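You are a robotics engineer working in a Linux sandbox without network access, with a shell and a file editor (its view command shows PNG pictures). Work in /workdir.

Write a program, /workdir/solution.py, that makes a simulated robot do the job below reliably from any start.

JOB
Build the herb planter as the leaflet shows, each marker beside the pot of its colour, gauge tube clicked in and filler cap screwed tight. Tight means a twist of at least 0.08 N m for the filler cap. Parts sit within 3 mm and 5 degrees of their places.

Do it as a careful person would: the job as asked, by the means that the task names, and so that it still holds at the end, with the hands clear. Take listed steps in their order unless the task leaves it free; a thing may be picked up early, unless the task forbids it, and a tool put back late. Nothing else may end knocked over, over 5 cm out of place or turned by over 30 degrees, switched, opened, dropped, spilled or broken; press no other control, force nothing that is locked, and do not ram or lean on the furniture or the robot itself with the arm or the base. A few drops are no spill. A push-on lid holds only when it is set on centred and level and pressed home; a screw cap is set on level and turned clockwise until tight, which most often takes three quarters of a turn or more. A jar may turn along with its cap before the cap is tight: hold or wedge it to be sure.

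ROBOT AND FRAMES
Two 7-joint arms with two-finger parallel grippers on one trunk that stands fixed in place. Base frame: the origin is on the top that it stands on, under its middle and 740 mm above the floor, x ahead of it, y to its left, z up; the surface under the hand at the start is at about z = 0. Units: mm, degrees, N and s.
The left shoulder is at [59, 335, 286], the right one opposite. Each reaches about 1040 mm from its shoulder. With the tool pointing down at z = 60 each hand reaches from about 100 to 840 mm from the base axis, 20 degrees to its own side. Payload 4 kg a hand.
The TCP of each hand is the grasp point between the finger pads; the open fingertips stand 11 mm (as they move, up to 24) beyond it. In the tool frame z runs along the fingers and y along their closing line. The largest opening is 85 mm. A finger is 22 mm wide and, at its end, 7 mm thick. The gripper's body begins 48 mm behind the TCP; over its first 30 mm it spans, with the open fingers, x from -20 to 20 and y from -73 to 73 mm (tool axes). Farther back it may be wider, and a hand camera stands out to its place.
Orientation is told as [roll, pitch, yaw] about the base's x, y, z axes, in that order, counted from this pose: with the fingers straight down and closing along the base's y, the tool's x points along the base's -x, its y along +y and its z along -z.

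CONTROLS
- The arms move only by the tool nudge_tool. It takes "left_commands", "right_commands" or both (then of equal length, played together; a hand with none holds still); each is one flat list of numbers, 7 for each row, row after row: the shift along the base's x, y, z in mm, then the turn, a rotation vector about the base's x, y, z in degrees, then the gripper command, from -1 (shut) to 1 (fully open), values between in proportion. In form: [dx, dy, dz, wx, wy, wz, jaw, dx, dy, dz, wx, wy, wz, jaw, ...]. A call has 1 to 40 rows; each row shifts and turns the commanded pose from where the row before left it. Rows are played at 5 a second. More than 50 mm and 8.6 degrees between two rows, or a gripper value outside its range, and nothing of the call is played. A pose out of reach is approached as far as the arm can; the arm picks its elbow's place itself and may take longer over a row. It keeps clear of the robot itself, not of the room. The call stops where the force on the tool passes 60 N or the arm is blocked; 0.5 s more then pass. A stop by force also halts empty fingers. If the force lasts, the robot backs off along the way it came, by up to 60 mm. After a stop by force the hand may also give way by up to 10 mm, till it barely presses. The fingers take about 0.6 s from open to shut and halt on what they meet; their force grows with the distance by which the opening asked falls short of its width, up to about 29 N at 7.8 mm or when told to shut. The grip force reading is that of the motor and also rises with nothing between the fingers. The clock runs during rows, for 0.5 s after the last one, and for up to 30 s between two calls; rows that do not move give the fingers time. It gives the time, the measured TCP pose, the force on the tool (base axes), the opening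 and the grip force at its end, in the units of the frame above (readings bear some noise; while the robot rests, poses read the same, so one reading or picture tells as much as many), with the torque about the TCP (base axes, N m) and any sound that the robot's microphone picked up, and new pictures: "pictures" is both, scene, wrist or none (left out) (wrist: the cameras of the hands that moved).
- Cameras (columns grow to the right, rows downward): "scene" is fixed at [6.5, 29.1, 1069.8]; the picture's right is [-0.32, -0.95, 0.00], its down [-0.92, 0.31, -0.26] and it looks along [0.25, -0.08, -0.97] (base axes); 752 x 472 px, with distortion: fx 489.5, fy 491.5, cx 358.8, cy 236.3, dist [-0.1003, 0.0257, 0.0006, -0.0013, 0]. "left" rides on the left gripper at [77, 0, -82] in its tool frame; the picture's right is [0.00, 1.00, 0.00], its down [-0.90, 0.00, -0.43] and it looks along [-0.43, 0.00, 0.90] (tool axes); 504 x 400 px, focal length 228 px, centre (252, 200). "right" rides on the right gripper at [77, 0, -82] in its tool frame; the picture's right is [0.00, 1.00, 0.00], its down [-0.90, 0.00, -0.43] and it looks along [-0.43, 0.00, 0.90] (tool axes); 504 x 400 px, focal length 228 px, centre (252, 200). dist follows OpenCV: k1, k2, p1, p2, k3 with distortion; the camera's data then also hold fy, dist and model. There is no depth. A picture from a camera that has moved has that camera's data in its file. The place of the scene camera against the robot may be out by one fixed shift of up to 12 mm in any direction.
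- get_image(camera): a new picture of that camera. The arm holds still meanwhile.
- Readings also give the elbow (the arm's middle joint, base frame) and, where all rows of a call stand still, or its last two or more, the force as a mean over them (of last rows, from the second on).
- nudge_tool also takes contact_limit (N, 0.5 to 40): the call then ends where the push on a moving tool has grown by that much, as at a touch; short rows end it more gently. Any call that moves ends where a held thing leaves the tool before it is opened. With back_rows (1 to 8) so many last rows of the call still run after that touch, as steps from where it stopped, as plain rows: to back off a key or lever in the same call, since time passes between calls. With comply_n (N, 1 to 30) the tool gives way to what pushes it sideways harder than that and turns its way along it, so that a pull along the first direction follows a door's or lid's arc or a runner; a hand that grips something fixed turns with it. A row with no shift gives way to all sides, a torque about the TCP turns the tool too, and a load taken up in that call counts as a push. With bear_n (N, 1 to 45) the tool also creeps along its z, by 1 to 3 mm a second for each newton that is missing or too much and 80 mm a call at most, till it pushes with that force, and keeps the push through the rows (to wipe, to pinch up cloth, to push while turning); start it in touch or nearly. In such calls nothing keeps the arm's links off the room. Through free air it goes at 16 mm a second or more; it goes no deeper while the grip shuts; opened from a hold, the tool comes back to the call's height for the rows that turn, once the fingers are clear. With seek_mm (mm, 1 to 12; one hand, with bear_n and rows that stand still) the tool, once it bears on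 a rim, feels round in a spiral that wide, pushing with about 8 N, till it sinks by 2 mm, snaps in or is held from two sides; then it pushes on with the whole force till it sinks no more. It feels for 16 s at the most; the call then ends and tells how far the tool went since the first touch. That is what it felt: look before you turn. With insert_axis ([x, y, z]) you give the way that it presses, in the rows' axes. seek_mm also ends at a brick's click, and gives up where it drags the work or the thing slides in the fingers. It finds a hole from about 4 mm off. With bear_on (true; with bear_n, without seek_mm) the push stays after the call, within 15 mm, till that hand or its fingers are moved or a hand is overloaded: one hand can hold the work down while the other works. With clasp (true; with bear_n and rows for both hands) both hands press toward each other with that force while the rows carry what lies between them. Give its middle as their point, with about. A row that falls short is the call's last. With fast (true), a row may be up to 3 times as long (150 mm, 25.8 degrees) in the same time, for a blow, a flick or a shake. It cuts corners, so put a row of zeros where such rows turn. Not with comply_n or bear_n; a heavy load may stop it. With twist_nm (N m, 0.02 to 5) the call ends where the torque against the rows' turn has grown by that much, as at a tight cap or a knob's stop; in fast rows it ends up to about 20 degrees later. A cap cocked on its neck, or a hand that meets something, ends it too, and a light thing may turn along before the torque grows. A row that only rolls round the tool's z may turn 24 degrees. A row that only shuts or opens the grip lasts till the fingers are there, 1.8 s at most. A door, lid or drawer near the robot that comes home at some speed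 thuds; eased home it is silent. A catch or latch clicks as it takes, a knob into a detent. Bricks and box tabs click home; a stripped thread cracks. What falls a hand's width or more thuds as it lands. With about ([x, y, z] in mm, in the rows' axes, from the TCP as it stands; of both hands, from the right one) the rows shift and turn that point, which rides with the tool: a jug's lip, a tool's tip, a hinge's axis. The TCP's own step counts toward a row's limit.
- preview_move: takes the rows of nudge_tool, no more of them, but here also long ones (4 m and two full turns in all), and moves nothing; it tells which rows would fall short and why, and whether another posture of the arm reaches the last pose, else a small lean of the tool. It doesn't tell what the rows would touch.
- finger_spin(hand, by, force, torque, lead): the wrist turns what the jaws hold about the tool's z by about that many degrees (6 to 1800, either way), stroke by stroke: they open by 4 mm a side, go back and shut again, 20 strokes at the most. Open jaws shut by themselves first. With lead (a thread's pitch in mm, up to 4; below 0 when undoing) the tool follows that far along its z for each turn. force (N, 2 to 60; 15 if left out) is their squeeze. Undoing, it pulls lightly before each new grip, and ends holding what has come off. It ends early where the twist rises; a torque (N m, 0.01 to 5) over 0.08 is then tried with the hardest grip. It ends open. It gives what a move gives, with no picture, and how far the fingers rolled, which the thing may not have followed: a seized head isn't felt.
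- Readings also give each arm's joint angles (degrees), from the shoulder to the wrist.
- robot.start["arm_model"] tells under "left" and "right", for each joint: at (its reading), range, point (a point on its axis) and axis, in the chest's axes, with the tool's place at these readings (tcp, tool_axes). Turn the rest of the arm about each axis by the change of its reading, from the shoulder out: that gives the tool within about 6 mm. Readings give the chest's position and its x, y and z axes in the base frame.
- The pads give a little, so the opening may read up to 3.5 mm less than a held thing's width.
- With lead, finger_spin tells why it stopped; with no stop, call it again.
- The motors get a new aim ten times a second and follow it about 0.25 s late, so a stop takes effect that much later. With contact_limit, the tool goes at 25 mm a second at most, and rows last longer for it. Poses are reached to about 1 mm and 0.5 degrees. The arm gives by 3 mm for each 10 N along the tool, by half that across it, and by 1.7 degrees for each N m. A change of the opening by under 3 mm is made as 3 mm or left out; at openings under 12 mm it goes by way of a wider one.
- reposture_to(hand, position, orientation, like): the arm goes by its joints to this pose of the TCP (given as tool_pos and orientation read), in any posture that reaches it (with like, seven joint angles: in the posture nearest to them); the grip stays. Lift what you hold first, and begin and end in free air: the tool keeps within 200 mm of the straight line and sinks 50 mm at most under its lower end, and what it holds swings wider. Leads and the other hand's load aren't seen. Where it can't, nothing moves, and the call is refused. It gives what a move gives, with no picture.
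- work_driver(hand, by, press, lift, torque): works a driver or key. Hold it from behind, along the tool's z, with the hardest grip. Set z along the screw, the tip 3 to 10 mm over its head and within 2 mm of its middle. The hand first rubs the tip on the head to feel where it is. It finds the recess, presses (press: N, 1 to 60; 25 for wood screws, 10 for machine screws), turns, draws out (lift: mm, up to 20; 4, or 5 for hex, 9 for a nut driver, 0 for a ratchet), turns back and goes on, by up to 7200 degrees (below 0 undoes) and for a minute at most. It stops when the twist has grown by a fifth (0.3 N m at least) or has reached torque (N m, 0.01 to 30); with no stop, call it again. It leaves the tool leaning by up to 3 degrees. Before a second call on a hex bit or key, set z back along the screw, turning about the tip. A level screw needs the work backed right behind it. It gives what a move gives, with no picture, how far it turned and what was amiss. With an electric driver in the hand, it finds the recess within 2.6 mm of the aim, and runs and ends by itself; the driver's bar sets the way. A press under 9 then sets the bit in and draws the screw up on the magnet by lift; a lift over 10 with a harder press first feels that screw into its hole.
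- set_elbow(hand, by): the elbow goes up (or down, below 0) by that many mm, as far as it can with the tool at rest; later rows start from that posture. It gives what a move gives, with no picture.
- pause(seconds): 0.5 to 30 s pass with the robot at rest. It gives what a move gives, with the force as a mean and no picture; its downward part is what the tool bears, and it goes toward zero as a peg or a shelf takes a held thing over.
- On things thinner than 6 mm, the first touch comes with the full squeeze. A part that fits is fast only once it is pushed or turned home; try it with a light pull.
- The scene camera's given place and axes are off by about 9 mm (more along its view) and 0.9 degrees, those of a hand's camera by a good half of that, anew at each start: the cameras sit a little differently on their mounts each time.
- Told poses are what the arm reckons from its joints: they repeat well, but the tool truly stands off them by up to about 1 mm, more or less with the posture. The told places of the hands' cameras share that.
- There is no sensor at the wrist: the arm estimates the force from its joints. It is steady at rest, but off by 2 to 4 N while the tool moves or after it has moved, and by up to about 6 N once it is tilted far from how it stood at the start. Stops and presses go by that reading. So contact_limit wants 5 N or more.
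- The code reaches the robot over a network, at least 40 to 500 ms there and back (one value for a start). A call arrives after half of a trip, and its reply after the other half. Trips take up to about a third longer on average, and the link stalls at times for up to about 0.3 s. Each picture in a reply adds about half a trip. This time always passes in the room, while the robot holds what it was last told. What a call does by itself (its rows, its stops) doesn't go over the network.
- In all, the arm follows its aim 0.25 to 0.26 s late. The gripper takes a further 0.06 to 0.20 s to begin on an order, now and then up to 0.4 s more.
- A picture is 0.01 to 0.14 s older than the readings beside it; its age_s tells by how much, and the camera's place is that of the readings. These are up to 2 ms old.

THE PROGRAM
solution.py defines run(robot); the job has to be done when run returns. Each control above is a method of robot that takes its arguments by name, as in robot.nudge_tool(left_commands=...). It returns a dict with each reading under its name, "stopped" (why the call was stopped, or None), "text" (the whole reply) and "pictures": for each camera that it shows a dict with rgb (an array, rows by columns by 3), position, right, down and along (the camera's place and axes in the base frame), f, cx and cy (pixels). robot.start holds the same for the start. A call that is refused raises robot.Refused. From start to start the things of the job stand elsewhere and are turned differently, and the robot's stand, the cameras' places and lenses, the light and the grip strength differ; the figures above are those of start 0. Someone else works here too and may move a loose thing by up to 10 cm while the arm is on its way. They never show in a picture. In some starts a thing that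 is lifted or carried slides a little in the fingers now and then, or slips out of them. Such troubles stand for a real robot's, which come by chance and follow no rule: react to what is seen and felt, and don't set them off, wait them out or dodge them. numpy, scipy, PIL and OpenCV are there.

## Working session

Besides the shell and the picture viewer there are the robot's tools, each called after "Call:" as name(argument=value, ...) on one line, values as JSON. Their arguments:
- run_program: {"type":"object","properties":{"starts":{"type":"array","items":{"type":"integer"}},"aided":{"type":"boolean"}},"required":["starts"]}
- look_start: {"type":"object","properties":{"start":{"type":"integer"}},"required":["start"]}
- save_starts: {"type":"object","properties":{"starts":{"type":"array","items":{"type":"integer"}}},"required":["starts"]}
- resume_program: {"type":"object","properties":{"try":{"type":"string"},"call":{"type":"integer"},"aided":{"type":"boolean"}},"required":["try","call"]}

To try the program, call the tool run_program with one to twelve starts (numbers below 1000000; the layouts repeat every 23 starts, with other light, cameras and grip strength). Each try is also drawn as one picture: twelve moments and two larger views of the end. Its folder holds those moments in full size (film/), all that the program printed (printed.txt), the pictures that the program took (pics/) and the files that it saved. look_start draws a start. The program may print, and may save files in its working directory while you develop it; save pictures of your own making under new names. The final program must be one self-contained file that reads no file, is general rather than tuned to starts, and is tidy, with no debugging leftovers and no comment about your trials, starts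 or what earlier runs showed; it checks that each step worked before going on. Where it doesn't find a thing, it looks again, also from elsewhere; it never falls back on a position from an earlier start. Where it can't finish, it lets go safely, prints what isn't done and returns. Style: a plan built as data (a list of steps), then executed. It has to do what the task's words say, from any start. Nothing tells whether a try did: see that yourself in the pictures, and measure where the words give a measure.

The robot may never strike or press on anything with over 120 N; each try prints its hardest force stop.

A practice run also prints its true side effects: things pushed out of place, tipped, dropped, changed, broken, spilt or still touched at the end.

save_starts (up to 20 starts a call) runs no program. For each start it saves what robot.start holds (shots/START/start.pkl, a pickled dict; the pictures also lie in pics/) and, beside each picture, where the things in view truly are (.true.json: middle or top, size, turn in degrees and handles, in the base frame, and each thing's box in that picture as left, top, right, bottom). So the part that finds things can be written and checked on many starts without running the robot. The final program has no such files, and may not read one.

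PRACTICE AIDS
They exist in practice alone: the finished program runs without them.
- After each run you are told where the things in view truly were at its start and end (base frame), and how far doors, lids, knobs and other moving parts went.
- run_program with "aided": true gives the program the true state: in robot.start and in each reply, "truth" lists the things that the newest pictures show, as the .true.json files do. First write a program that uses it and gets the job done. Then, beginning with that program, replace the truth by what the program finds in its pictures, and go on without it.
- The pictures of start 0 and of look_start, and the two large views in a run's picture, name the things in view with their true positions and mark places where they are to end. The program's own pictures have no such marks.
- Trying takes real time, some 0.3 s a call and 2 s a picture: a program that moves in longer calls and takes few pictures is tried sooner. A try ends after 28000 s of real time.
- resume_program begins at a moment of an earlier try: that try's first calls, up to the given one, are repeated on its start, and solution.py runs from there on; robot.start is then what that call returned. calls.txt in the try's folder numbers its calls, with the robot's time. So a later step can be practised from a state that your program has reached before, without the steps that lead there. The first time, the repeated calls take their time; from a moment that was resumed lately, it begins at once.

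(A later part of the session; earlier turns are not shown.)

```bash
cd /workdir && ls -la . src runs && cat src/10_geom.py
```

```text
.:
total 100
drwxr-xr-x  8 agent agent  4096 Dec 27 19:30 .
drwxr-xr-x 22 root  root   4096 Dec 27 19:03 ..
-rw-r--r--  1 agent agent   843 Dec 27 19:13 a1.py
-rw-r--r--  1 agent agent   727 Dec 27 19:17 a2.py
-rw-r--r--  1 agent agent   989 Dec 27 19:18 a3.py
-rw-r--r--  1 agent agent  1815 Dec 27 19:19 a4.py
-rw-r--r--  1 agent agent   596 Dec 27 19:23 a5.py
-rw-r--r--  1 agent agent   946 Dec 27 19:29 a6.py
-rw-r--r--  1 agent agent   996 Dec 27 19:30 a7.py
-rw-r--r--  1 agent agent  4771 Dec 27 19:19 dev.py
-rw-r--r--  1 agent agent  1504 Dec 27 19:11 lib0.py
-rw-r--r--  1 agent agent  2515 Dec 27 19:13 lib1.py
drwxr-xr-x  2 agent agent  4096 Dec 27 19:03 pics
drwxr-xr-x 10 agent agent  4096 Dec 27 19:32 runs
drwxr-xr-x 28 agent agent  4096 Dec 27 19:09 shots
-rw-r--r--  1 agent agent 16716 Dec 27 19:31 solution.py
drwxr-xr-x  2 agent agent  4096 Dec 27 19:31 src
drwxr-xr-x  3 agent agent  4096 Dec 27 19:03 start0
-rw-r--r--  1 agent agent  1562 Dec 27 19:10 tools.py
drwxr-xr-x  2 agent agent  4096 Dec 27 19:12 v

runs:
total 40
drwxr-xr-x 10 agent agent 4096 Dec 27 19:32 .
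drwxr-xr-x  8 agent agent 4096 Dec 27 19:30 ..
drwxr-xr-x  4 agent agent 4096 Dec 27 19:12 003_start0
drwxr-xr-x  4 agent agent 4096 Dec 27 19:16 004_start0
drwxr-xr-x  4 agent agent 4096 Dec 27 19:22 005_start0
drwxr-xr-x  4 agent agent 4096 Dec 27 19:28 006_start0
drwxr-xr-x  4 agent agent 4096 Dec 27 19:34 007_start0
drwxr-xr-x  4 agent agent 4096 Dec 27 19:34 007_start17
drwxr-xr-x  4 agent agent 4096 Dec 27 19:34 007_start4
drwxr-xr-x  4 agent agent 4096 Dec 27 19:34 007_start7

src:
total 36
drwxr-xr-x 2 agent agent 4096 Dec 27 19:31 .
drwxr-xr-x 8 agent agent 4096 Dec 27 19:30 ..
-rw-r--r-- 1 agent agent 6092 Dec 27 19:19 10_geom.py
-rw-r--r-- 1 agent agent 8253 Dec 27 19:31 30_arm.py
-rw-r--r-- 1 agent agent  416 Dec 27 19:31 dbg.py
-rw-r--r-- 1 agent agent 1955 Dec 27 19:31 x_survey.py
import cv2
import numpy as np
from scipy import ndimage
from scipy.spatial.transform import Rotation

# ---------------------------------------------------------------- frames

UP = np.array([0.0, 0.0, 1.0])
TOOL_DOWN = np.diag([-1.0, 1.0, -1.0])


def vec(*values):
    return np.array(values, float)


def unit(v):
    return v / np.maximum(np.linalg.norm(v, axis=-1, keepdims=True), 1e-9)


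def wrap(angle, period=360.0):
    return (angle + period / 2) % period - period / 2


def heading(v):
    return float(np.degrees(np.arctan2(v[1], v[0])))


def angle_between(a, b):
    return float(np.degrees(np.arccos(np.clip(unit(a) @ unit(b), -1, 1))))


def turn(rotvec):
    """Rotation matrix of a rotation vector in degrees."""
    return cv2.Rodrigues(np.radians(np.asarray(rotvec, float)))[0]


def rotvec_of(matrix):
    return Rotation.from_matrix(matrix).as_rotvec(degrees=True)


class Pose:
    """A rigid placement: rotation matrix R and position p."""

    def __init__(self, R=None, p=(0, 0, 0)):
        self.R = np.eye(3) if R is None else np.asarray(R, float)
        self.p = np.asarray(p, float)

    def __matmul__(self, other):
        return Pose(self.R @ other.R, self.R @ other.p + self.p)

    def __call__(self, points):
        return np.asarray(points, float) @ self.R.T + self.p

    def inv(self):
        return Pose(self.R.T, -self.R.T @ self.p)

    def shifted(self, shift):
        return Pose(self.R, self.p + shift)

    def raised(self, dz):
        return self.shifted(UP * dz)

    @property
    def yaw(self):
        return heading(self.R[:, 0])

    @property
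    def tilt(self):
        return angle_between(self.R[:, 2], UP)


def upright(x, y, z=0.0, yaw=0.0):
    return Pose(turn([0, 0, yaw]), (x, y, z))


def tool_pose(p, yaw, pitch=0.0):
    """Fingers down, leaned about their closing line by pitch, then turned by yaw."""
    return Pose(turn([0, 0, yaw]) @ turn([0, pitch, 0]) @ TOOL_DOWN, p)


# ---------------------------------------------------------------- shapes

class Shape:
    """A part as upright cones and boxes, with the edges that a camera can see of it."""

    def __init__(self, step=3.0):
        self.step = step
        self.cones, self.boxes, self.flanks = [], [], []
        self.points, self.tangents = np.zeros((0, 3)), np.zeros((0, 3))

    def _add(self, points, tangents):
        self.points = np.vstack([self.points, points])
        self.tangents = np.vstack([self.tangents, tangents])
        return self

    def ring(self, r, z, at=(0, 0), count=None):
        count = count or int(np.clip(2 * np.pi * r / self.step, 16, 48))
        a = np.arange(count) * 2 * np.pi / count
        c, s = np.cos(a), np.sin(a)
        return self._add(np.c_[at[0] + r * c, at[1] + r * s, z + 0 * a], np.c_[-s, c, 0 * a])

    def line(self, a, b, count=None):
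        a, b = vec(*a), vec(*b)
        count = count or int(np.clip(np.linalg.norm(b - a) / self.step, 2, 36))
        t = (np.arange(count)[:, None] + 1.0) / (count + 1)
        return self._add(a + t * (b - a), np.tile(unit(b - a), (count, 1)))

    def rectangle(self, hx, hy, z, at=(0, 0), corner=0.0):
        x, y = at
        for s in (-1, 1):
            self.line((x - hx + corner, y + s * hy, z), (x + hx - corner, y + s * hy, z))
            self.line((x + s * hx, y - hy + corner, z), (x + s * hx, y + hy - corner, z))
        return self

    def cone(self, z0, z1, r0, r1=None, at=(0, 0), rings=(True, True), solid=True):
        r1 = r0 if r1 is None else r1
        self.flanks.append((*at, z0, z1, r0, r1, int(np.clip(round((z1 - z0) / self.step), 1, 16))))
        if solid:
            self.cones.append((*at, z0, z1, min(r0, r1)))
        for wanted, r, z in zip(rings, (r0, r1), (z0, z1)):
            if wanted:
                self.ring(r, z, at)
        return self

    def box(self, z0, z1, hx, hy, at=(0, 0), edges=True):
        x, y = at
        self.boxes.append((x - hx, y - hy, z0, x + hx, y + hy, z1))
        if edges:
            self.rectangle(hx, hy, z0, at).rectangle(hx, hy, z1, at)
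            for sx in (-hx, hx):
                for sy in (-hy, hy):
                    self.line((x + sx, y + sy, z0), (x + sx, y + sy, z1))
        return self

    def outline(self, eye):
        """Edge points and their directions as seen from eye, all in the part's frame."""
        points, tangents = [self.points], [self.tangents]
        for x, y, z0, z1, r0, r1, count in self.flanks:
            slope = (r1 - r0) / (z1 - z0)
            away = max(np.hypot(eye[0] - x, eye[1] - y), 1e-6)
            half = np.arccos(np.clip((r0 + slope * (eye[2] - z0)) / away, -1, 1))
            z = z0 + (np.arange(count) + 0.5) * (z1 - z0) / count
            r = r0 + slope * (z - z0)
            for a in np.arctan2(eye[1] - y, eye[0] - x) + vec(-half, half):
                points.append(np.c_[x + r * np.cos(a), y + r * np.sin(a), z])
                tangents.append(np.tile(unit(vec(slope * np.cos(a), slope * np.sin(a), 1)), (count, 1)))
        return np.vstack(points), np.vstack(tangents)

    def hides(self, points, eye, skin=0.25):
        """Which points the solids hide from eye, all in the part's frame."""
        ray = eye - points
        ray = np.where(np.abs(ray) < 1e-6, 1e-6, ray)
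        hidden = np.zeros(len(points), bool)
        for box in self.boxes:
            a, b = (vec(*box[:3]) + skin - points) / ray, (vec(*box[3:]) - skin - points) / ray
            hidden |= np.maximum(np.minimum(a, b).max(1), 0) < np.minimum(np.maximum(a, b).min(1), 1)
        flat = (ray[:, :2] ** 2).sum(1)
        for x, y, z0, z1, r in self.cones:
            off = points[:, :2] - (x, y)
            mid = -(off * ray[:, :2]).sum(1) / flat
            reach = np.sqrt(np.maximum(mid ** 2 - ((off ** 2).sum(1) - (r - skin) ** 2) / flat, 0))
            a, b = (z0 + skin - points[:, 2]) / ray[:, 2], (z1 - skin - points[:, 2]) / ray[:, 2]
            hidden |= (np.maximum(np.maximum(np.minimum(a, b), mid - reach), 0)
                       < np.minimum(np.minimum(np.maximum(a, b), mid + reach), 1))
        return hidden
```

```bash
cd /workdir && cat src/30_arm.py src/dbg.py src/x_survey.py
```

```text
# ---------------------------------------------------------------- arms

UPPER_ARM, FOREARM, WRIST_TO_TCP = 420.8, 314.4, 309.5
WRIST_NEAR, WRIST_FAR = 256.0, 715.0
FULL_OPENING = 85.0
CAMERA_TILT = 25.5
MOUNT = Pose(turn([0, -CAMERA_TILT, 0]) @ turn([0, 0, 90]), (77, 0, -82))


class Trouble(Exception):
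    """A step went wrong in a way that another attempt may mend."""


class Posture:
    """The arm with its elbow up, for one pose of the tool."""

    def __init__(self, shoulder, tool):
        self.shoulder, self.tool = shoulder, tool
        axis = tool.R[:, 2]
        self.wrist = tool.p - WRIST_TO_TCP * axis
        out = self.wrist - shoulder
        self.span = float(np.linalg.norm(out))
        self.azimuth = heading(out)
        across = unit(vec(-out[1], out[0], 0))
        along = (self.span ** 2 + UPPER_ARM ** 2 - FOREARM ** 2) / (2 * self.span)
        self.elbow = (shoulder + along * unit(out)
                      + np.sqrt(max(UPPER_ARM ** 2 - along ** 2, 0)) * np.cross(unit(out), across))
        forearm = unit(self.wrist - self.elbow)
        self.bend = angle_between(forearm, axis)
        hinge = unit(np.cross(forearm, axis))
        self.twist = angle_between(hinge, across)
        self.roll = heading((-hinge @ tool.R[:, 1], hinge @ tool.R[:, 0]))
        self.flat_roll = wrap(heading(tool.R[:, 1]) - 90 - self.azimuth - 180)

    def strain(self):
        """0 in easy postures, 1 or more at the joints' ends."""
        return max(0, (WRIST_NEAR + 40 - self.span) / 40, (self.span - WRIST_FAR + 50) / 50,
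                   (self.bend - 90) / 20, (32 - self.bend) / 20, (self.twist - 50) / 50,
                   (abs(self.roll) - 125) / 37, (abs(self.flat_roll) - 125) / 37,
                   (110 - np.hypot(*(self.wrist - self.shoulder)[:2])) / 10 + 1)

    def bones(self):
        """Points along the arm, each with its radius."""
        t = np.linspace(0, 1, 9)[:, None]
        palm = self.tool(vec(0, 0, -70))
        chain = [self.shoulder, self.elbow, self.wrist, palm]
        points = [a + t * (b - a) for a, b in zip(chain, chain[1:])]
        hand = self.tool([[77, 0, -90], [0, 40, -40], [0, -40, -40], [0, 0, 0]])
        return np.vstack(points + [hand]), np.r_[np.full(18, 62.0), np.full(9, 50.0), 50, 35, 35, 35]


class Arm:
    """Moves one arm and keeps track of its commanded pose."""

    def __init__(self, robot, name):
        self.robot, self.name = robot, name
        self.side = 1 if name == "left" else -1
        self.shoulder = vec(60, 330 * self.side, 285.7)
        self.reply = robot.start
        self.opening = FULL_OPENING
        self.aim, self.trust = self.told(), 1
        self.mount = MOUNT
        self.last_roll = self.side * self.read("joint angles")[6]

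    def read(self, what):
        return np.array(self.reply[f"{self.name}_{what}"], float)

    @property
    def width(self):
        return float(self.read("gripper_width"))

    def told(self):
        picture = (self.reply.get("pictures") or {}).get(self.name)
        if picture is not None:
            return camera_pose(picture) @ MOUNT.inv()
        spin = Rotation.from_euler("xyz", self.read("orientation"), degrees=True).as_matrix()
        return Pose(spin @ TOOL_DOWN, self.read("tool_pos"))

    def posture(self, tool):
        return Posture(self.shoulder, tool)

    def call(self, control, **arguments):
        """Run a control of the robot after which the commanded pose is not known."""
        self.reply = getattr(self.robot, control)(hand=self.name, **arguments)
        self.aim, self.trust = self.told(), 0
        return self.reply

    def play(self, poses, hold=1, picture=False, **options):
        """Send the tool through the poses, one a row; gives the reason if it was stopped."""
        poses = list(poses) + [poses[-1] if poses else self.aim] * hold
        jaw = float(np.clip(2 * self.opening / FULL_OPENING - 1, -1, 1))
        for first in range(0, len(poses), 40):
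            rows = []
            for pose in poses[first:first + 40]:
                rows += [*(pose.p - self.aim.p), *rotvec_of(pose.R @ self.aim.R.T), jaw]
                self.aim = pose
            if picture and first + 40 >= len(poses):
                options["pictures"] = "wrist"
            self.reply = self.robot.nudge_tool(**{f"{self.name}_commands": [float(x) for x in rows]}, **options)
            if self.reply["stopped"] or "bear_n" in options:
                self.aim, self.trust = self.told(), 0
                return self.reply["stopped"]
        return None

    def note_rest(self):
        """In free air the told pose tells where the commanded one is."""
        told = self.told()
        self.trust = min(self.trust + 1, 5)
        self.aim = Pose(turn(rotvec_of(told.R @ self.aim.R.T) / self.trust) @ self.aim.R,
                        self.aim.p + (told.p - self.aim.p) / self.trust)

    def line(self, target, step=45.0, start=None):
        """Poses along the straight way to target."""
        start = start or self.aim
        spin = rotvec_of(target.R @ start.R.T)
        count = int(max(1, np.ceil(np.linalg.norm(target.p - start.p) / step), np.ceil(np.linalg.norm(spin) / 8)))
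        return [Pose(turn(spin * t) @ start.R, start.p + t * (target.p - start.p))
                for t in np.arange(1, count + 1) / count]

    def sweep(self, target, start=None, near=WRIST_NEAR + 15, step=45.0):
        """Poses along a way to target that bends round the shoulder and turns the wrist the way it can."""
        ends = [start or self.aim, target]
        rolls = [self.posture(pose).flat_roll for pose in ends]
        if start is None:
            rolls[0] = -self.last_roll + wrap(rolls[0] + self.last_roll)
        leans = [turn([0, 0, 90 - heading(pose.R[:, 1])]) @ pose.R for pose in ends]
        lean_spin = rotvec_of(leans[1] @ leans[0].T)
        wrists = [self.posture(pose).wrist - self.shoulder for pose in ends]
        near = min(near, *(np.linalg.norm(w) for w in wrists))
        path, last = [], ends[0]
        for t in np.linspace(0, 1, 241)[1:]:
            out = wrists[0] + t * (wrists[1] - wrists[0])
            least = np.sqrt(max(near ** 2 - out[2] ** 2, min(200, *(np.hypot(*w[:2]) for w in wrists)) ** 2))
            out[:2] *= max(1, least / np.hypot(*out[:2]))
            R = turn([0, 0, heading(out) + 180 + rolls[0] + t * (rolls[1] - rolls[0])]) @ turn(lean_spin * t) @ leans[0]
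            pose = Pose(R, self.shoulder + out + WRIST_TO_TCP * R[:, 2])
            if np.linalg.norm(pose.p - last.p) > step - 5 or np.trace(pose.R @ last.R.T) < 1 + 2 * np.cos(np.radians(6.7)):
                path += self.line(pose, step + 4, last)
                last = pose
        return path + self.line(target, step + 4, last)

    def follow(self, path, picture=False, hold=1):
        """Go along a path through free air; raises Trouble unless the tool gets there."""
        target = path[-1]
        stopped = self.play(path, hold, picture)
        self.last_roll = self.side * self.read("joint angles")[6]
        if stopped:
            raise Trouble(f"the {self.name} arm was stopped: {stopped}")
        told = self.told()
        if np.linalg.norm(told.p - target.p) > 6 or np.linalg.norm(rotvec_of(told.R @ target.R.T)) > 3:
            self.aim, self.trust = told, 0
            raise Trouble(f"the {self.name} arm fell short")
        self.note_rest()

    def grip(self, opening):
        self.opening = float(np.clip(opening, 0, FULL_OPENING))
        self.play([], hold=2)
        return self.width

    def raise_elbow(self):
        """Bring a swung elbow back up, where the planned postures have it."""
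        if self.posture(self.aim).elbow[2] - self.read("elbow")[2] > 12:
            self.call("set_elbow", by=300)
            self.last_roll = self.side * self.read("joint angles")[6]

    def picture(self):
        if self.name not in (self.reply.get("pictures") or {}):
            reply = self.robot.get_image(camera=self.name)
            self.reply = {**self.reply, **reply}
        return self.reply["pictures"][self.name]


def camera_pose(picture):
    u, _, vt = np.linalg.svd(np.array([picture["right"], picture["down"], picture["along"]], float).T)
    return Pose(u @ vt, picture["position"])


import builtins, json, time, traceback
LOG = open('log.txt', 'w')
np.set_printoptions(precision=1, suppress=True, linewidth=200)
def log(*a): builtins.print(*a, file=LOG, flush=True)
META = open('meta.jsonl', 'w')
def mark(arm, label):
    p = arm.picture()
    META.write(json.dumps(dict(label=label, hand=arm.name, pos=[float(x) for x in p['position']], width=arm.width, t=arm.reply['t'])) + '\n'); META.flush()


def eye_pose(eye, yaw, pitch):
    R = tool_pose((0, 0, 0), yaw, pitch).R
    return Pose(R, vec(*eye) - R @ MOUNT.p)

def looking_at(spot, distance, yaw, pitch):
    R = tool_pose((0, 0, 0), yaw, pitch).R
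    return eye_pose(spot - distance * (R @ MOUNT.R[:, 2]), yaw, pitch)

SURVEY = [((440, 60, 350), 120, 15), ((470, 250, 350), 180, 12), ((430, 390, 340), 100, -5), ((300, 430, 340), 150, -5),
          ((310, 170, 340), 180, 0), ((220, 40, 340), 90, 15)]

def run(robot):
    arms = {n: Arm(robot, n) for n in ('left', 'right')}
    tank = [t for t in robot.start['truth'] if t['name'] == 'planter tank'][0] if isinstance(robot.start['truth'], list) else None
    log(type(robot.start['truth']), tank)
    def go(a, pose, label=None):
        try:
            a.follow(a.sweep(pose), picture=bool(label))
        except Trouble as e: log('TROUBLE', e)
        P = a.posture(pose)
        log(a.name, label, pose.p, 'span %.0f bend %.0f twist %.0f roll %.0f flat %.0f' % (P.span, P.bend, P.twist, P.roll, P.flat_roll), P.elbow, a.read('elbow'), a.read('joint angles'), a.reply['t'])
        if label: mark(a, label)
    park = {n: tool_pose((310, 470 * a.side, 380), 110 * a.side) for n, a in arms.items()}
    for a in arms.values():
        a.follow(a.line(Pose(a.aim.R, (min(a.aim.p[0], 430), a.aim.p[1], 340))))
    for n in ('left', 'right'):
        go(arms[n], park[n]); arms[n].raise_elbow()
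    for n in ('right', 'left'):
        a = arms[n]
        for eye, yaw, pitch in SURVEY[::-1]:
            go(a, eye_pose(vec(*eye) * (1, a.side, 1), yaw * a.side, pitch), 'survey')
        T = vec(*tank['centre'])
        az = heading(T - a.shoulder)
        for rel, pitch, d in ((50, 0, 270), (130, 12, 250), (215, -8, 270), (300, 8, 250)):
            pose = looking_at(T, d, az + rel * a.side, pitch)
            if a.posture(pose).strain() < 1: go(a, pose, 'calib')
        go(a, a.aim.raised(100))
        go(a, park[n]); a.raise_elbow()
```

```bash
cd /workdir && cat dev.py tools.py; cat runs/007_start7/log.txt; cat runs/007_start17/log.txt
```

```text
# offline helpers for measuring geometry
from tools import *
exec(open('/workdir/src/10_geom.py').read())
np.set_printoptions(precision=2,suppress=True,linewidth=170)
TILT=np.radians(25.5)
MOUNT=Pose(np.array([[0,1,0],[-np.cos(TILT),0,-np.sin(TILT)],[-np.sin(TILT),0,np.cos(TILT)]]).T,[77,0,-82])
def sample(img,uv):
    sh=uv.shape[:-1]; m=uv.reshape(-1,uv.shape[-2],2).astype(np.float32)
    return cv2.remap(img,m,None,cv2.INTER_LINEAR,borderMode=cv2.BORDER_CONSTANT).reshape(*sh,-1)
import os
GAM=float(os.environ.get('GAM',2.2))
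class V:
    def __init__(s,p,usetool=False):
        s.p=p; s.rgb=p['rgb']; s.f=p['f']; s.c0=vec(p['cx']-.5,p['cy']-.5)
        C=np.array([p['right'],p['down'],p['along']]).T; u,_,vt=np.linalg.svd(C)
        s.told=Pose(u@vt,p['position'])
        if usetool: s.told=Pose(p['tool'][1],p['tool'][0])@MOUNT
        s.cam=s.told
        f=cv2.GaussianBlur(255*(s.rgb/vec(1.2,1.03,.8)/255).astype(np.float32)**GAM,(0,0),0.6)
        L=f.mean(2); F=np.dstack([L,1.5*(f[...,0]-f[...,2]),2*(f[...,1]-(f[...,0]+f[...,2])/2)])
        s.norm=GAM*(cv2.GaussianBlur(L,(0,0),3)+12/GAM**2)
        s.gx=cv2.Sobel(F,cv2.CV_32F,1,0)/8; s.gy=cv2.Sobel(F,cv2.CV_32F,0,1)/8
        m=np.ones(L.shape,np.float32); m[:3]=m[-3:]=0; m[:,:3]=m[:,-3:]=0; s.border=m.copy()
        cv2.fillPoly(m,[np.int32([[0,290],[130,222],[172,228],[172,280],[140,365],[364,365],[320,280],[320,228],[370,222],[504,290],[504,400],[0,400]])],0)
        s.free=m
    def px(s,X,cam=None):
        q=(cam or s.cam).inv()(X); return q[...,:2]/np.maximum(q[...,2:],1)*s.f+s.c0
def match(v,uv,n,r):
    s=np.arange(-r-1,r+1.01,.5); P=uv[:,None]+s[None,:,None]*n[:,None]
    gx,gy=sample(v.gx,P),sample(v.gy,P)
    gn=np.sqrt(((gx*n[:,None,:1]+gy*n[:,None,1:])**2).sum(2)); gt=np.sqrt(((gx*n[:,None,1:]-gy*n[:,None,:1])**2).sum(2))
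    k=sample(v.norm,uv[None])[0]+1e-3
    m=np.maximum(gn-gt,0)/k
    pk=(gn[:,1:-1]>=gn[:,:-2])&(gn[:,1:-1]>gn[:,2:])
    q=m[:,1:-1]; q=q/(q+.03)
    sc=pk*q*np.exp(-.5*(s[1:-1]/(r*.7))**2)
    j=sc.argmax(1); i=np.arange(len(j))
    a,b,c=gn[i,j],gn[i,j+1],gn[i,j+2]
    d=s[j+1]+.5*np.clip(.5*(a-c)/np.minimum(a-2*b+c,-1e-6),-.5,.5)
    return d,np.where(sc[i,j]>0,q[i,j],0)
def gfit(fn,x0,prior,views,radii=(8,6,4,3,2,2,1.5,1.5),verbose=True):
    """fn(x,view,full) -> uv (and normals, visible)"""
    x0=np.array(x0,float); x=x0.copy(); prior=np.array(prior,float); act=np.nonzero(prior>0)[0]
    for r in radii:
        Js,ds,ws=[],[],[]
        for v in views:
            uv,n,vis=fn(x,v,True); uv,n=uv[vis],n[vis]
            if not len(uv): continue
            d,w=match(v,uv,n,r)
            J=np.zeros((len(uv),len(act)))
            for c,k in enumerate(act):
                if hasattr(fn,'skip') and fn.skip(k,v): continue
                y=x.copy(); y[k]+=1e-3; J[:,c]=((fn(y,v,False)[vis]-uv)*n).sum(1)/1e-3
            Js.append(J);ds.append(d);ws.append(w)
        J,d,w=np.vstack(Js),np.concatenate(ds),np.concatenate(ws); dx=np.zeros(len(act))
        for _ in range(5):
            e=d-J@dx; W=w/(1+(e/(r*.3))**2)**2/.5**2
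            H=J.T@(J*W[:,None])+np.diag(prior[act]**-2.)
            dx=np.linalg.solve(H,J.T@(W*d)+(x0-x)[act]/prior[act]**2)
        x[act]+=dx
    e=d-J@dx
    if verbose: print('n',len(e),'medabs',np.median(np.abs(e[w>.3])).round(3),'found',(w>.3).mean().round(2))
    sd=np.zeros(len(x)); sd[act]=np.sqrt(np.diag(np.linalg.inv(H)))
    return x,sd
def edges(shape,pose,v,cam,full,mask=None):
    eye=pose.inv()(cam.p); P,T=shape.outline(eye); uv=v.px(pose(P),cam)
    if not full: return uv
    t=unit(v.px(pose(P+.1*T),cam)-uv); n=np.c_[-t[:,1],t[:,0]]
    vis=~shape.hides(P,eye)&(sample(v.free if mask is None else mask,uv[None])[0,:,0]>.9)
    return uv,n,vis
def corr(x): return Pose(turn(x[3:6]),x[:3])
def draw(v,uv,k=3,box=None,gamma=.7):
    im=up(np.clip(255*(v.rgb/255.)**gamma,0,255).astype(np.uint8),k)
    for p in uv: cv2.circle(im,tuple(np.int32(((p+.5)*k-.5)*8)),8,(255,0,0),-1,cv2.LINE_AA,3)
    if box=='auto':
        a=np.maximum(uv.min(0)-12,0).astype(int)*k;b=(uv.max(0)+12).astype(int)*k; im=im[a[1]:b[1],a[0]:b[0]]
    return im
def LP(run,n): return pickle.load(open(f'/workdir/runs/{run}/{n}.pkl','rb'))

def ortho(v,pose,z,hx,hy,k,cam=None,at=(0,0),gamma=.6,grid=10):
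    xs,ys=np.meshgrid(np.arange(-hx,hx,1/k)+at[0],np.arange(hy,-hy,-1/k)+at[1])
    uv=v.px(pose(np.dstack([xs,ys,z+0*xs])),cam).astype(np.float32)
    im=cv2.remap(v.rgb,uv,None,cv2.INTER_CUBIC); im=np.clip(255*(im/255.)**gamma,0,255).astype(np.uint8)
    if grid:
        for gx in range(-200,201,grid):
            for gy in range(-200,201,grid):
                cv2.circle(im,(int(round((gx-at[0]+hx)*k)),int(round((hy-gy+at[1])*k))),2 if gx%50==0 and gy%50==0 else 1,(255,0,0),-1)
    return im
import pickle, json, numpy as np, cv2
from PIL import Image
def load(s): return pickle.load(open(f'/workdir/shots/{s}/start.pkl','rb'))
def truth(s,c='scene'): return json.load(open(f'/workdir/shots/{s}/pics/000_{c}.true.json'))['things']
def up(im,k): return cv2.resize(im,None,fx=k,fy=k,interpolation=cv2.INTER_CUBIC)
def save(n,im): Image.fromarray(im).save(f'/workdir/v/{n}.png')
def rd(p): return np.array(Image.open(p).convert('RGB'))
def tile(ims,cols):
    h=max(i.shape[0] for i in ims); w=max(i.shape[1] for i in ims)
    rows=(len(ims)+cols-1)//cols
    o=np.zeros((rows*h,cols*w,3),np.uint8)
    for k,i in enumerate(ims):
        o[k//cols*h:k//cols*h+i.shape[0],k%cols*w:k%cols*w+i.shape[1]]=i
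    return o
def ray(p,u,v):
    if 'dist' in p and p['dist'] is not None:
        K=np.array([[p['f'],0,p['cx']],[0,p.get('fy',p['f']),p['cy']],[0,0,1]])
        x,y=cv2.undistortPoints(np.array([[[u,v]]],float),K,np.array(p['dist'],float))[0,0]
    else: x,y=(u-p['cx'])/p['f'],(v-p['cy'])/p['f']
    d=np.array(p['along'])+x*np.array(p['right'])+y*np.array(p['down'])
    return np.array(p['position'],float),d/np.linalg.norm(d)
def onz(p,u,v,z=0):
    o,d=ray(p,u,v); return o+d*(z-o[2])/d[2]
def tri(rays):
    A=np.zeros((3,3));b=np.zeros(3)
    for o,d in rays:
        M=np.eye(3)-np.outer(d,d);A+=M;b+=M@o
    return np.linalg.solve(A,b)
def proj(p,X):
    X=np.asarray(X,float)-np.array(p['position'])
    z=X@np.array(p['along']);x=X@np.array(p['right'])/z;y=X@np.array(p['down'])/z
    return np.stack([p['cx']+p['f']*x,p['cy']+p['f']*y],-1)
<class 'list'> {'name': 'planter tank', 'centre': [286.0, -195.0, 30.0], 'size': [230.0, 176.0, 60.0], 'yaw': -93.0, 'tilt': 0, 'foot_top_z': [0.0, 60.0]}
left None [310. 470. 380.] span 495 bend 87 twist 0 roll -99 flat -99 [ 36.  316.6 705.6] [ 11.  558.1 636.2] [ 75.8 -34.3  60.   98.   29.8  99.2  54.6] 10.5
right None [ 310. -470.  380.] span 495 bend 87 twist 0 roll 99 flat 99 [  36.  -316.6  705.6] [  26.  -338.   704.9] [ 2.8 -5.1 29.  97.3  2.7 87.2 96. ] 17.2
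right survey [220.  -93.2 240.9] span 339 bend 49 twist 14 roll 54 flat 46 [  28.5 -360.8  704.2] [  25.  -357.   704.1] [ 30.5  -5.8 -12.  127.3 -16.4  49.1  57.3] 20.4
right survey [ 233. -170.  258.] span 367 bend 64 twist 0 roll -43 flat -43 [  25.  -362.4  703.8] [  15.  -350.9  704.1] [ 18.7  -6.4 -21.2 121.7  -2.4  64.2 -38.7] 24.2
right survey [ 227.4 -471.9  265. ] span 368 bend 68 twist 5 roll 62 flat 64 [  13.  -298.4  702.7] [ -26.8 -374.   695. ] [ 22.5 -14.   46.  123.2  14.7  70.3  47.1] 27.0
right survey [ 415.4 -472.6  265. ] span 475 bend 66 twist 5 roll 96 flat 98 [ 145.  -357.4  696.9] [ 169.  -298.   690.9] [ 20.3  15.   48.4 102.1  -7.   66.5 109.4] 29.6
right survey [ 411.7 -250.   253.8] span 403 bend 50 twist 4 roll -18 flat -16 [  80.9 -324.2  705.9] [  78.  -315.2  705.9] [ 58.    2.5  45.  116.6   1.1  49.9 -13.7] 33.0
right survey [ 413.4 -106.   250.9] span 438 bend 49 twist 11 roll 40 flat 34 [ 125.7 -297.6  700.1] [ 112.  -262.9  698.2] [ 56.5  11.1  36.1 109.2 -20.1  51.7  49.7] 35.9
right calib [ 248.9 -182.1  191.7] span 322 bend 49 twist 0 roll 123 flat 123 [  61.4 -328.9  706.5] [  65. -333.  707.] [ 57.   -0.2  19.4 131.   -0.1  49.2 123.2] 39.9
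right calib [ 286.  -194.9  176.9] span 299 bend 39 twist 17 roll 75 flat 63 [  69.1 -327.   706.4] [  70.  -328.9  706.8] [ 44.6   0.7  27.1 135.6 -17.3  39.6  76. ] 43.4
right calib [ 347.2 -199.4  184.7] span 409 bend 58 twist 4 roll -23 flat -25 [ 164.1 -289.8  691.4] [ 146.1 -234.   686.2] [ 51.2  17.3  38.4 115.1 -15.5  59.9  -8.6] 47.0
right calib [ 286.2 -205.3  176.5] span 343 bend 51 twist 8 roll -131 flat -126 [ 105.1 -296.5  702.7] [  69.1 -238.9  697.2] [  89.9   11.7   62.6  128.    -4.1   50.3 -114. ] 50.6
right None [ 286.2 -205.3  276.6] span 409 bend 72 twist 7 roll -128 flat -126 [  53.5 -334.8  706.4] [  73.1 -359.1  706.1] [  99.4   -4.9   59.8  115.6   11.    72.2 -132.9] 52.3
right None [ 310. -470.  380.] span 495 bend 87 twist 0 roll 99 flat 99 [  36.  -316.6  705.6] [  92.  -652.1  555.1] [ 94.3 -50.9  48.9  98.1  40.3 114.6  31.2] 57.8
left survey [220.   93.2 240.9] span 339 bend 49 twist 14 roll -54 flat -46 [ 28.5 360.8 704.2] [ 35.9 366.8 704.1] [ 50.1  -6.1   5.5 127.7 -13.7  48.7  53.6] 64.1
left survey [233. 170. 258.] span 367 bend 64 twist 0 roll 43 flat 43 [ 25.  362.4 703.8] [ 25.2 364.  704.1] [ 37.1  -6.5  -4.7 121.9  -0.4  64.7 -41.4] 68.0
left survey [227.4 471.9 265. ] span 368 bend 68 twist 5 roll -62 flat -64 [ 13.  298.4 702.7] [-43.  423.1 683.2] [ 38.6 -19.9  55.1 123.1  20.4  73.4  37.5] 70.7
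left survey [415.4 472.6 265. ] span 475 bend 66 twist 5 roll -96 flat -98 [145.  357.4 696.9] [123.  506.9 663. ] [105.7 -27.2 102.4 102.5  32.8  74.9  68.3] 73.6
left survey [411.7 250.  253.8] span 403 bend 50 twist 4 roll 18 flat 16 [ 80.9 324.2 705.9] [ 85.  340.  705.9] [127.1  -4.  111.4 116.9   9.   50.5 -20.4] 77.0
left survey [413.4 106.  250.9] span 438 bend 49 twist 11 roll -40 flat -34 [125.7 297.6 700.1] [208.1 416.1 670.1] [145.5 -24.8 100.8 110.1  24.9  52.5   6.6] 79.9
TROUBLE the left arm fell short
left calib [ 248.4 -183.7  191.7] span 588 bend 68 twist 0 roll -127 flat -127 [148.1  89.7 619.7] [365. 343. 576.] [175.4 -47.2  88.9 104.5  44.7  72.4  23.2] 82.7
TROUBLE the left arm fell short
left calib [ 286.  -195.1  176.9] span 567 bend 57 twist 12 roll -61 flat -55 [180.8 108.4 622.4] [347.1 341.  594. ] [175.5 -43.8  92.7 104.4  41.3  69.4  26.7] 83.9
TROUBLE the left arm fell short
left calib [ 338.2 -227.3  184.7] span 691 bend 91 twist 4 roll 30 flat 30 [225.6  24.9 523.6] [347.1 341.  594. ] [175.5 -43.8  92.7 104.4  41.3  69.4  26.6] 85.0
TROUBLE the left arm fell short
left calib [ 292.2 -186.7  176.5] span 621 bend 75 twist 7 roll 125 flat 123 [162.5  56.2 588.3] [351.1 341.1 590.1] [175.4 -44.6  91.7 104.5  42.2  70.   25.2] 86.0
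left None [301.1 -11.5 325.2] span 525 bend 74 twist 9 roll -72 flat -70 [119.  263.3 697. ] [320.1 347.  617.1] [173.7 -39.   84.9  91.4  34.7  84.   30.3] 87.6
left None [310. 470. 380.] span 495 bend 87 twist 0 roll -99 flat -99 [ 36.  316.6 705.6] [ 37.2 601.9 606. ] [ 83.4 -41.2  56.7  98.   34.4 104.8  45.3] 90.9
<class 'list'> {'name': 'planter tank', 'centre': [290.0, 56.0, 30.0], 'size': [230.0, 176.0, 60.0], 'yaw': 172.0, 'tilt': 0, 'foot_top_z': [0.0, 60.0]}
left None [310. 470. 380.] span 495 bend 87 twist 0 roll -99 flat -99 [ 36.  316.6 705.6] [ 29.  326.  705.1] [-18.2  -4.3  10.6  97.3   0.7  86.7  98.9] 9.9
TROUBLE the right arm fell short
right None [ 310. -470.  380.] span 495 bend 87 twist 0 roll 99 flat 99 [  36.  -316.6  705.6] [  17.2 -347.9  704. ] [14.7 -6.8 32.3 99.4  6.4 85.9 88.5] 14.1
TROUBLE the right arm fell short
right survey [220.  -93.2 240.9] span 339 bend 49 twist 14 roll 54 flat 46 [  28.5 -360.8  704.2] [   2.  -375.1  699.9] [ 33.7  -9.9  -3.3 130.7 -19.5  50.3  62.8] 16.9
right survey [ 233. -170.  258.] span 367 bend 64 twist 0 roll -43 flat -43 [  25.  -362.4  703.8] [  15.2 -352.   704.1] [ 19.4  -6.5 -20.  121.7  -2.9  64.3 -37.7] 20.5
TROUBLE the right arm fell short
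right survey [ 227.4 -471.9  265. ] span 368 bend 68 twist 5 roll 62 flat 64 [  13.  -298.4  702.7] [ -54.  -390.1  687. ] [ 24.6 -18.3  39.1 125.9  13.6  70.9  36.3] 22.9
TROUBLE the right arm was stopped: stopped in row 4 (right hand): the force on the tool passed its limit at 60 N (the readings are from after the stop); the commanded pose is now the measured one
right survey [ 415.4 -472.6  265. ] span 475 bend 66 twist 5 roll 96 flat 98 [ 145.  -357.4  696.9] [   4.1 -377.2  699.9] [ 33.8 -10.5  49.2 121.7  12.8  65.   59.3] 24.4
right survey [ 411.7 -250.   253.8] span 403 bend 50 twist 4 roll -18 flat -16 [  80.9 -324.2  705.9] [  78.1 -323.1  706. ] [ 41.2   2.   27.6 117.    1.6  48.9 -15.5] 26.8
right survey [ 413.4 -106.   250.9] span 438 bend 49 twist 11 roll 40 flat 34 [ 125.7 -297.6  700.1] [ 121.9 -288.1  700. ] [ 38.6   9.9  14.8 108.8 -14.6  50.4  44. ] 29.4
right calib [251.3  49.7 191.7] span 477 bend 57 twist 0 roll 126 flat 126 [ 133.1 -184.9  673.9] [ 160.  -196.9  673.1] [ 54.9  23.4 -11.5 100.4   5.6  56.6 120.6] 34.0
right calib [290.   56.1 176.9] span 454 bend 46 twist 14 roll 66 flat 57 [ 159.9 -200.6  673.5] [ 160.2 -199.8  672.9] [ 54.2  22.9   2.8 105.4 -15.8  46.5  68. ] 37.4
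right calib [346.   81.2 184.7] span 576 bend 72 twist 4 roll -27 flat -29 [ 212.6 -128.8  622.3] [159.1 -82.  611. ] [ 69.5  38.9  29.7  78.3 -21.3  75.9 -13.4] 40.8
right calib [295.   47.  176.5] span 507 bend 62 twist 8 roll -127 flat -123 [ 153.1 -149.7  654.3] [ 28.9 -66.9 613.1] [ 98.5  38.2  58.4  95.8 -26.4  66.6 -94.9] 44.2
right None [295.   46.9 276.6] span 553 bend 78 twist 7 roll -125 flat -123 [ 135.6 -183.4  672.8] [  30.2 -107.   640.9] [ 99.9  31.6  61.6  85.1 -19.9  80.8 -99. ] 45.6
TROUBLE the right arm was stopped: stopped in row 14 (right hand): the arm was blocked (upper arm on something outside); the commanded pose is now the measured one
right None [ 310. -470.  380.] span 495 bend 87 twist 0 roll 99 flat 99 [  36.  -316.6  705.6] [  75.2 -429.9  693.7] [ 94.2 -14.6  52.3 109.8  13.9  75.9 -23.5] 49.6
left survey [220.   93.2 240.9] span 339 bend 49 twist 14 roll -54 flat -46 [ 28.5 360.8 704.2] [ 11.9 343.9 704. ] [  8.8  -6.3 -31.3 127.  -19.4  50.1  61.2] 52.6
left survey [233. 170. 258.] span 367 bend 64 twist 0 roll 43 flat 43 [ 25.  362.4 703.8] [ -7.  326.  700.9] [-10.1  -8.5 -45.1 121.2  -6.4  64.8 -32. ] 56.2
left survey [227.4 471.9 265. ] span 368 bend 68 twist 5 roll -62 flat -64 [ 13.  298.4 702.7] [  0.2 321.  702.1] [-14.2  -8.5  17.4 122.5   7.6  68.4  58.5] 58.8
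left survey [415.4 472.6 265. ] span 475 bend 66 twist 5 roll -96 flat -98 [145.  357.4 696.9] [146.9 348.  696.9] [ -8.3  11.9  11.7 101.6   2.9  65.8  98.5] 61.2
left survey [411.7 250.  253.8] span 403 bend 50 twist 4 roll 18 flat 16 [ 80.9 324.2 705.9] [ 81.  329.1 706.1] [ 17.7   2.8   2.4 115.7   4.   50.  -17.6] 64.4
left survey [413.4 106.  250.9] span 438 bend 49 twist 11 roll -40 flat -34 [125.7 297.6 700.1] [129.  308.1 699.9] [ 22.   10.   -4.9 108.7  -9.5  49.   38.6] 67.0
left calib [250.8  56.  191.7] span 397 bend 51 twist 0 roll -125 flat -125 [110.3 257.7 697.2] [152.3 284.9 693.9] [ 29.7  14.5 -30.3 115.6   8.8  52.2 115.1] 71.4
left calib [290.   55.9 176.9] span 374 bend 41 twist 16 roll -70 flat -59 [129.6 269.2 696.2] [144.9 288.9 696. ] [ 28.9  13.2 -14.3 120.7 -10.7  40.4  65.1] 74.7
left calib [349.3  40.1 184.7] span 492 bend 64 twist 4 roll 25 flat 27 [196.5 205.8 663.9] [186.9 197.9 665. ] [ 47.6  25.7   7.9  97.8  -7.8  64.  -21.4] 78.1
left calib [293.5  65.7 176.5] span 424 bend 55 twist 8 roll 129 flat 124 [138.1 221.2 684.6] [ 93.9 186.1 680.1] [  79.1   20.1   32.3  112.    -4.3   54.9 -115.5] 81.5
left None [293.5  65.6 276.4] span 479 bend 73 twist 7 roll 127 flat 124 [108.4 262.6 698.2] [ 80.1 241.  697.1] [  81.1   12.    33.   100.9    0.5   73.  -118.6] 82.9
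left None [310. 470. 380.] span 495 bend 87 twist 0 roll -99 flat -99 [ 36.  316.6 705.6] [ 43.1 609.9 598.9] [ 84.8 -42.6  55.4  98.   35.5 106.2  42.9] 87.9
```

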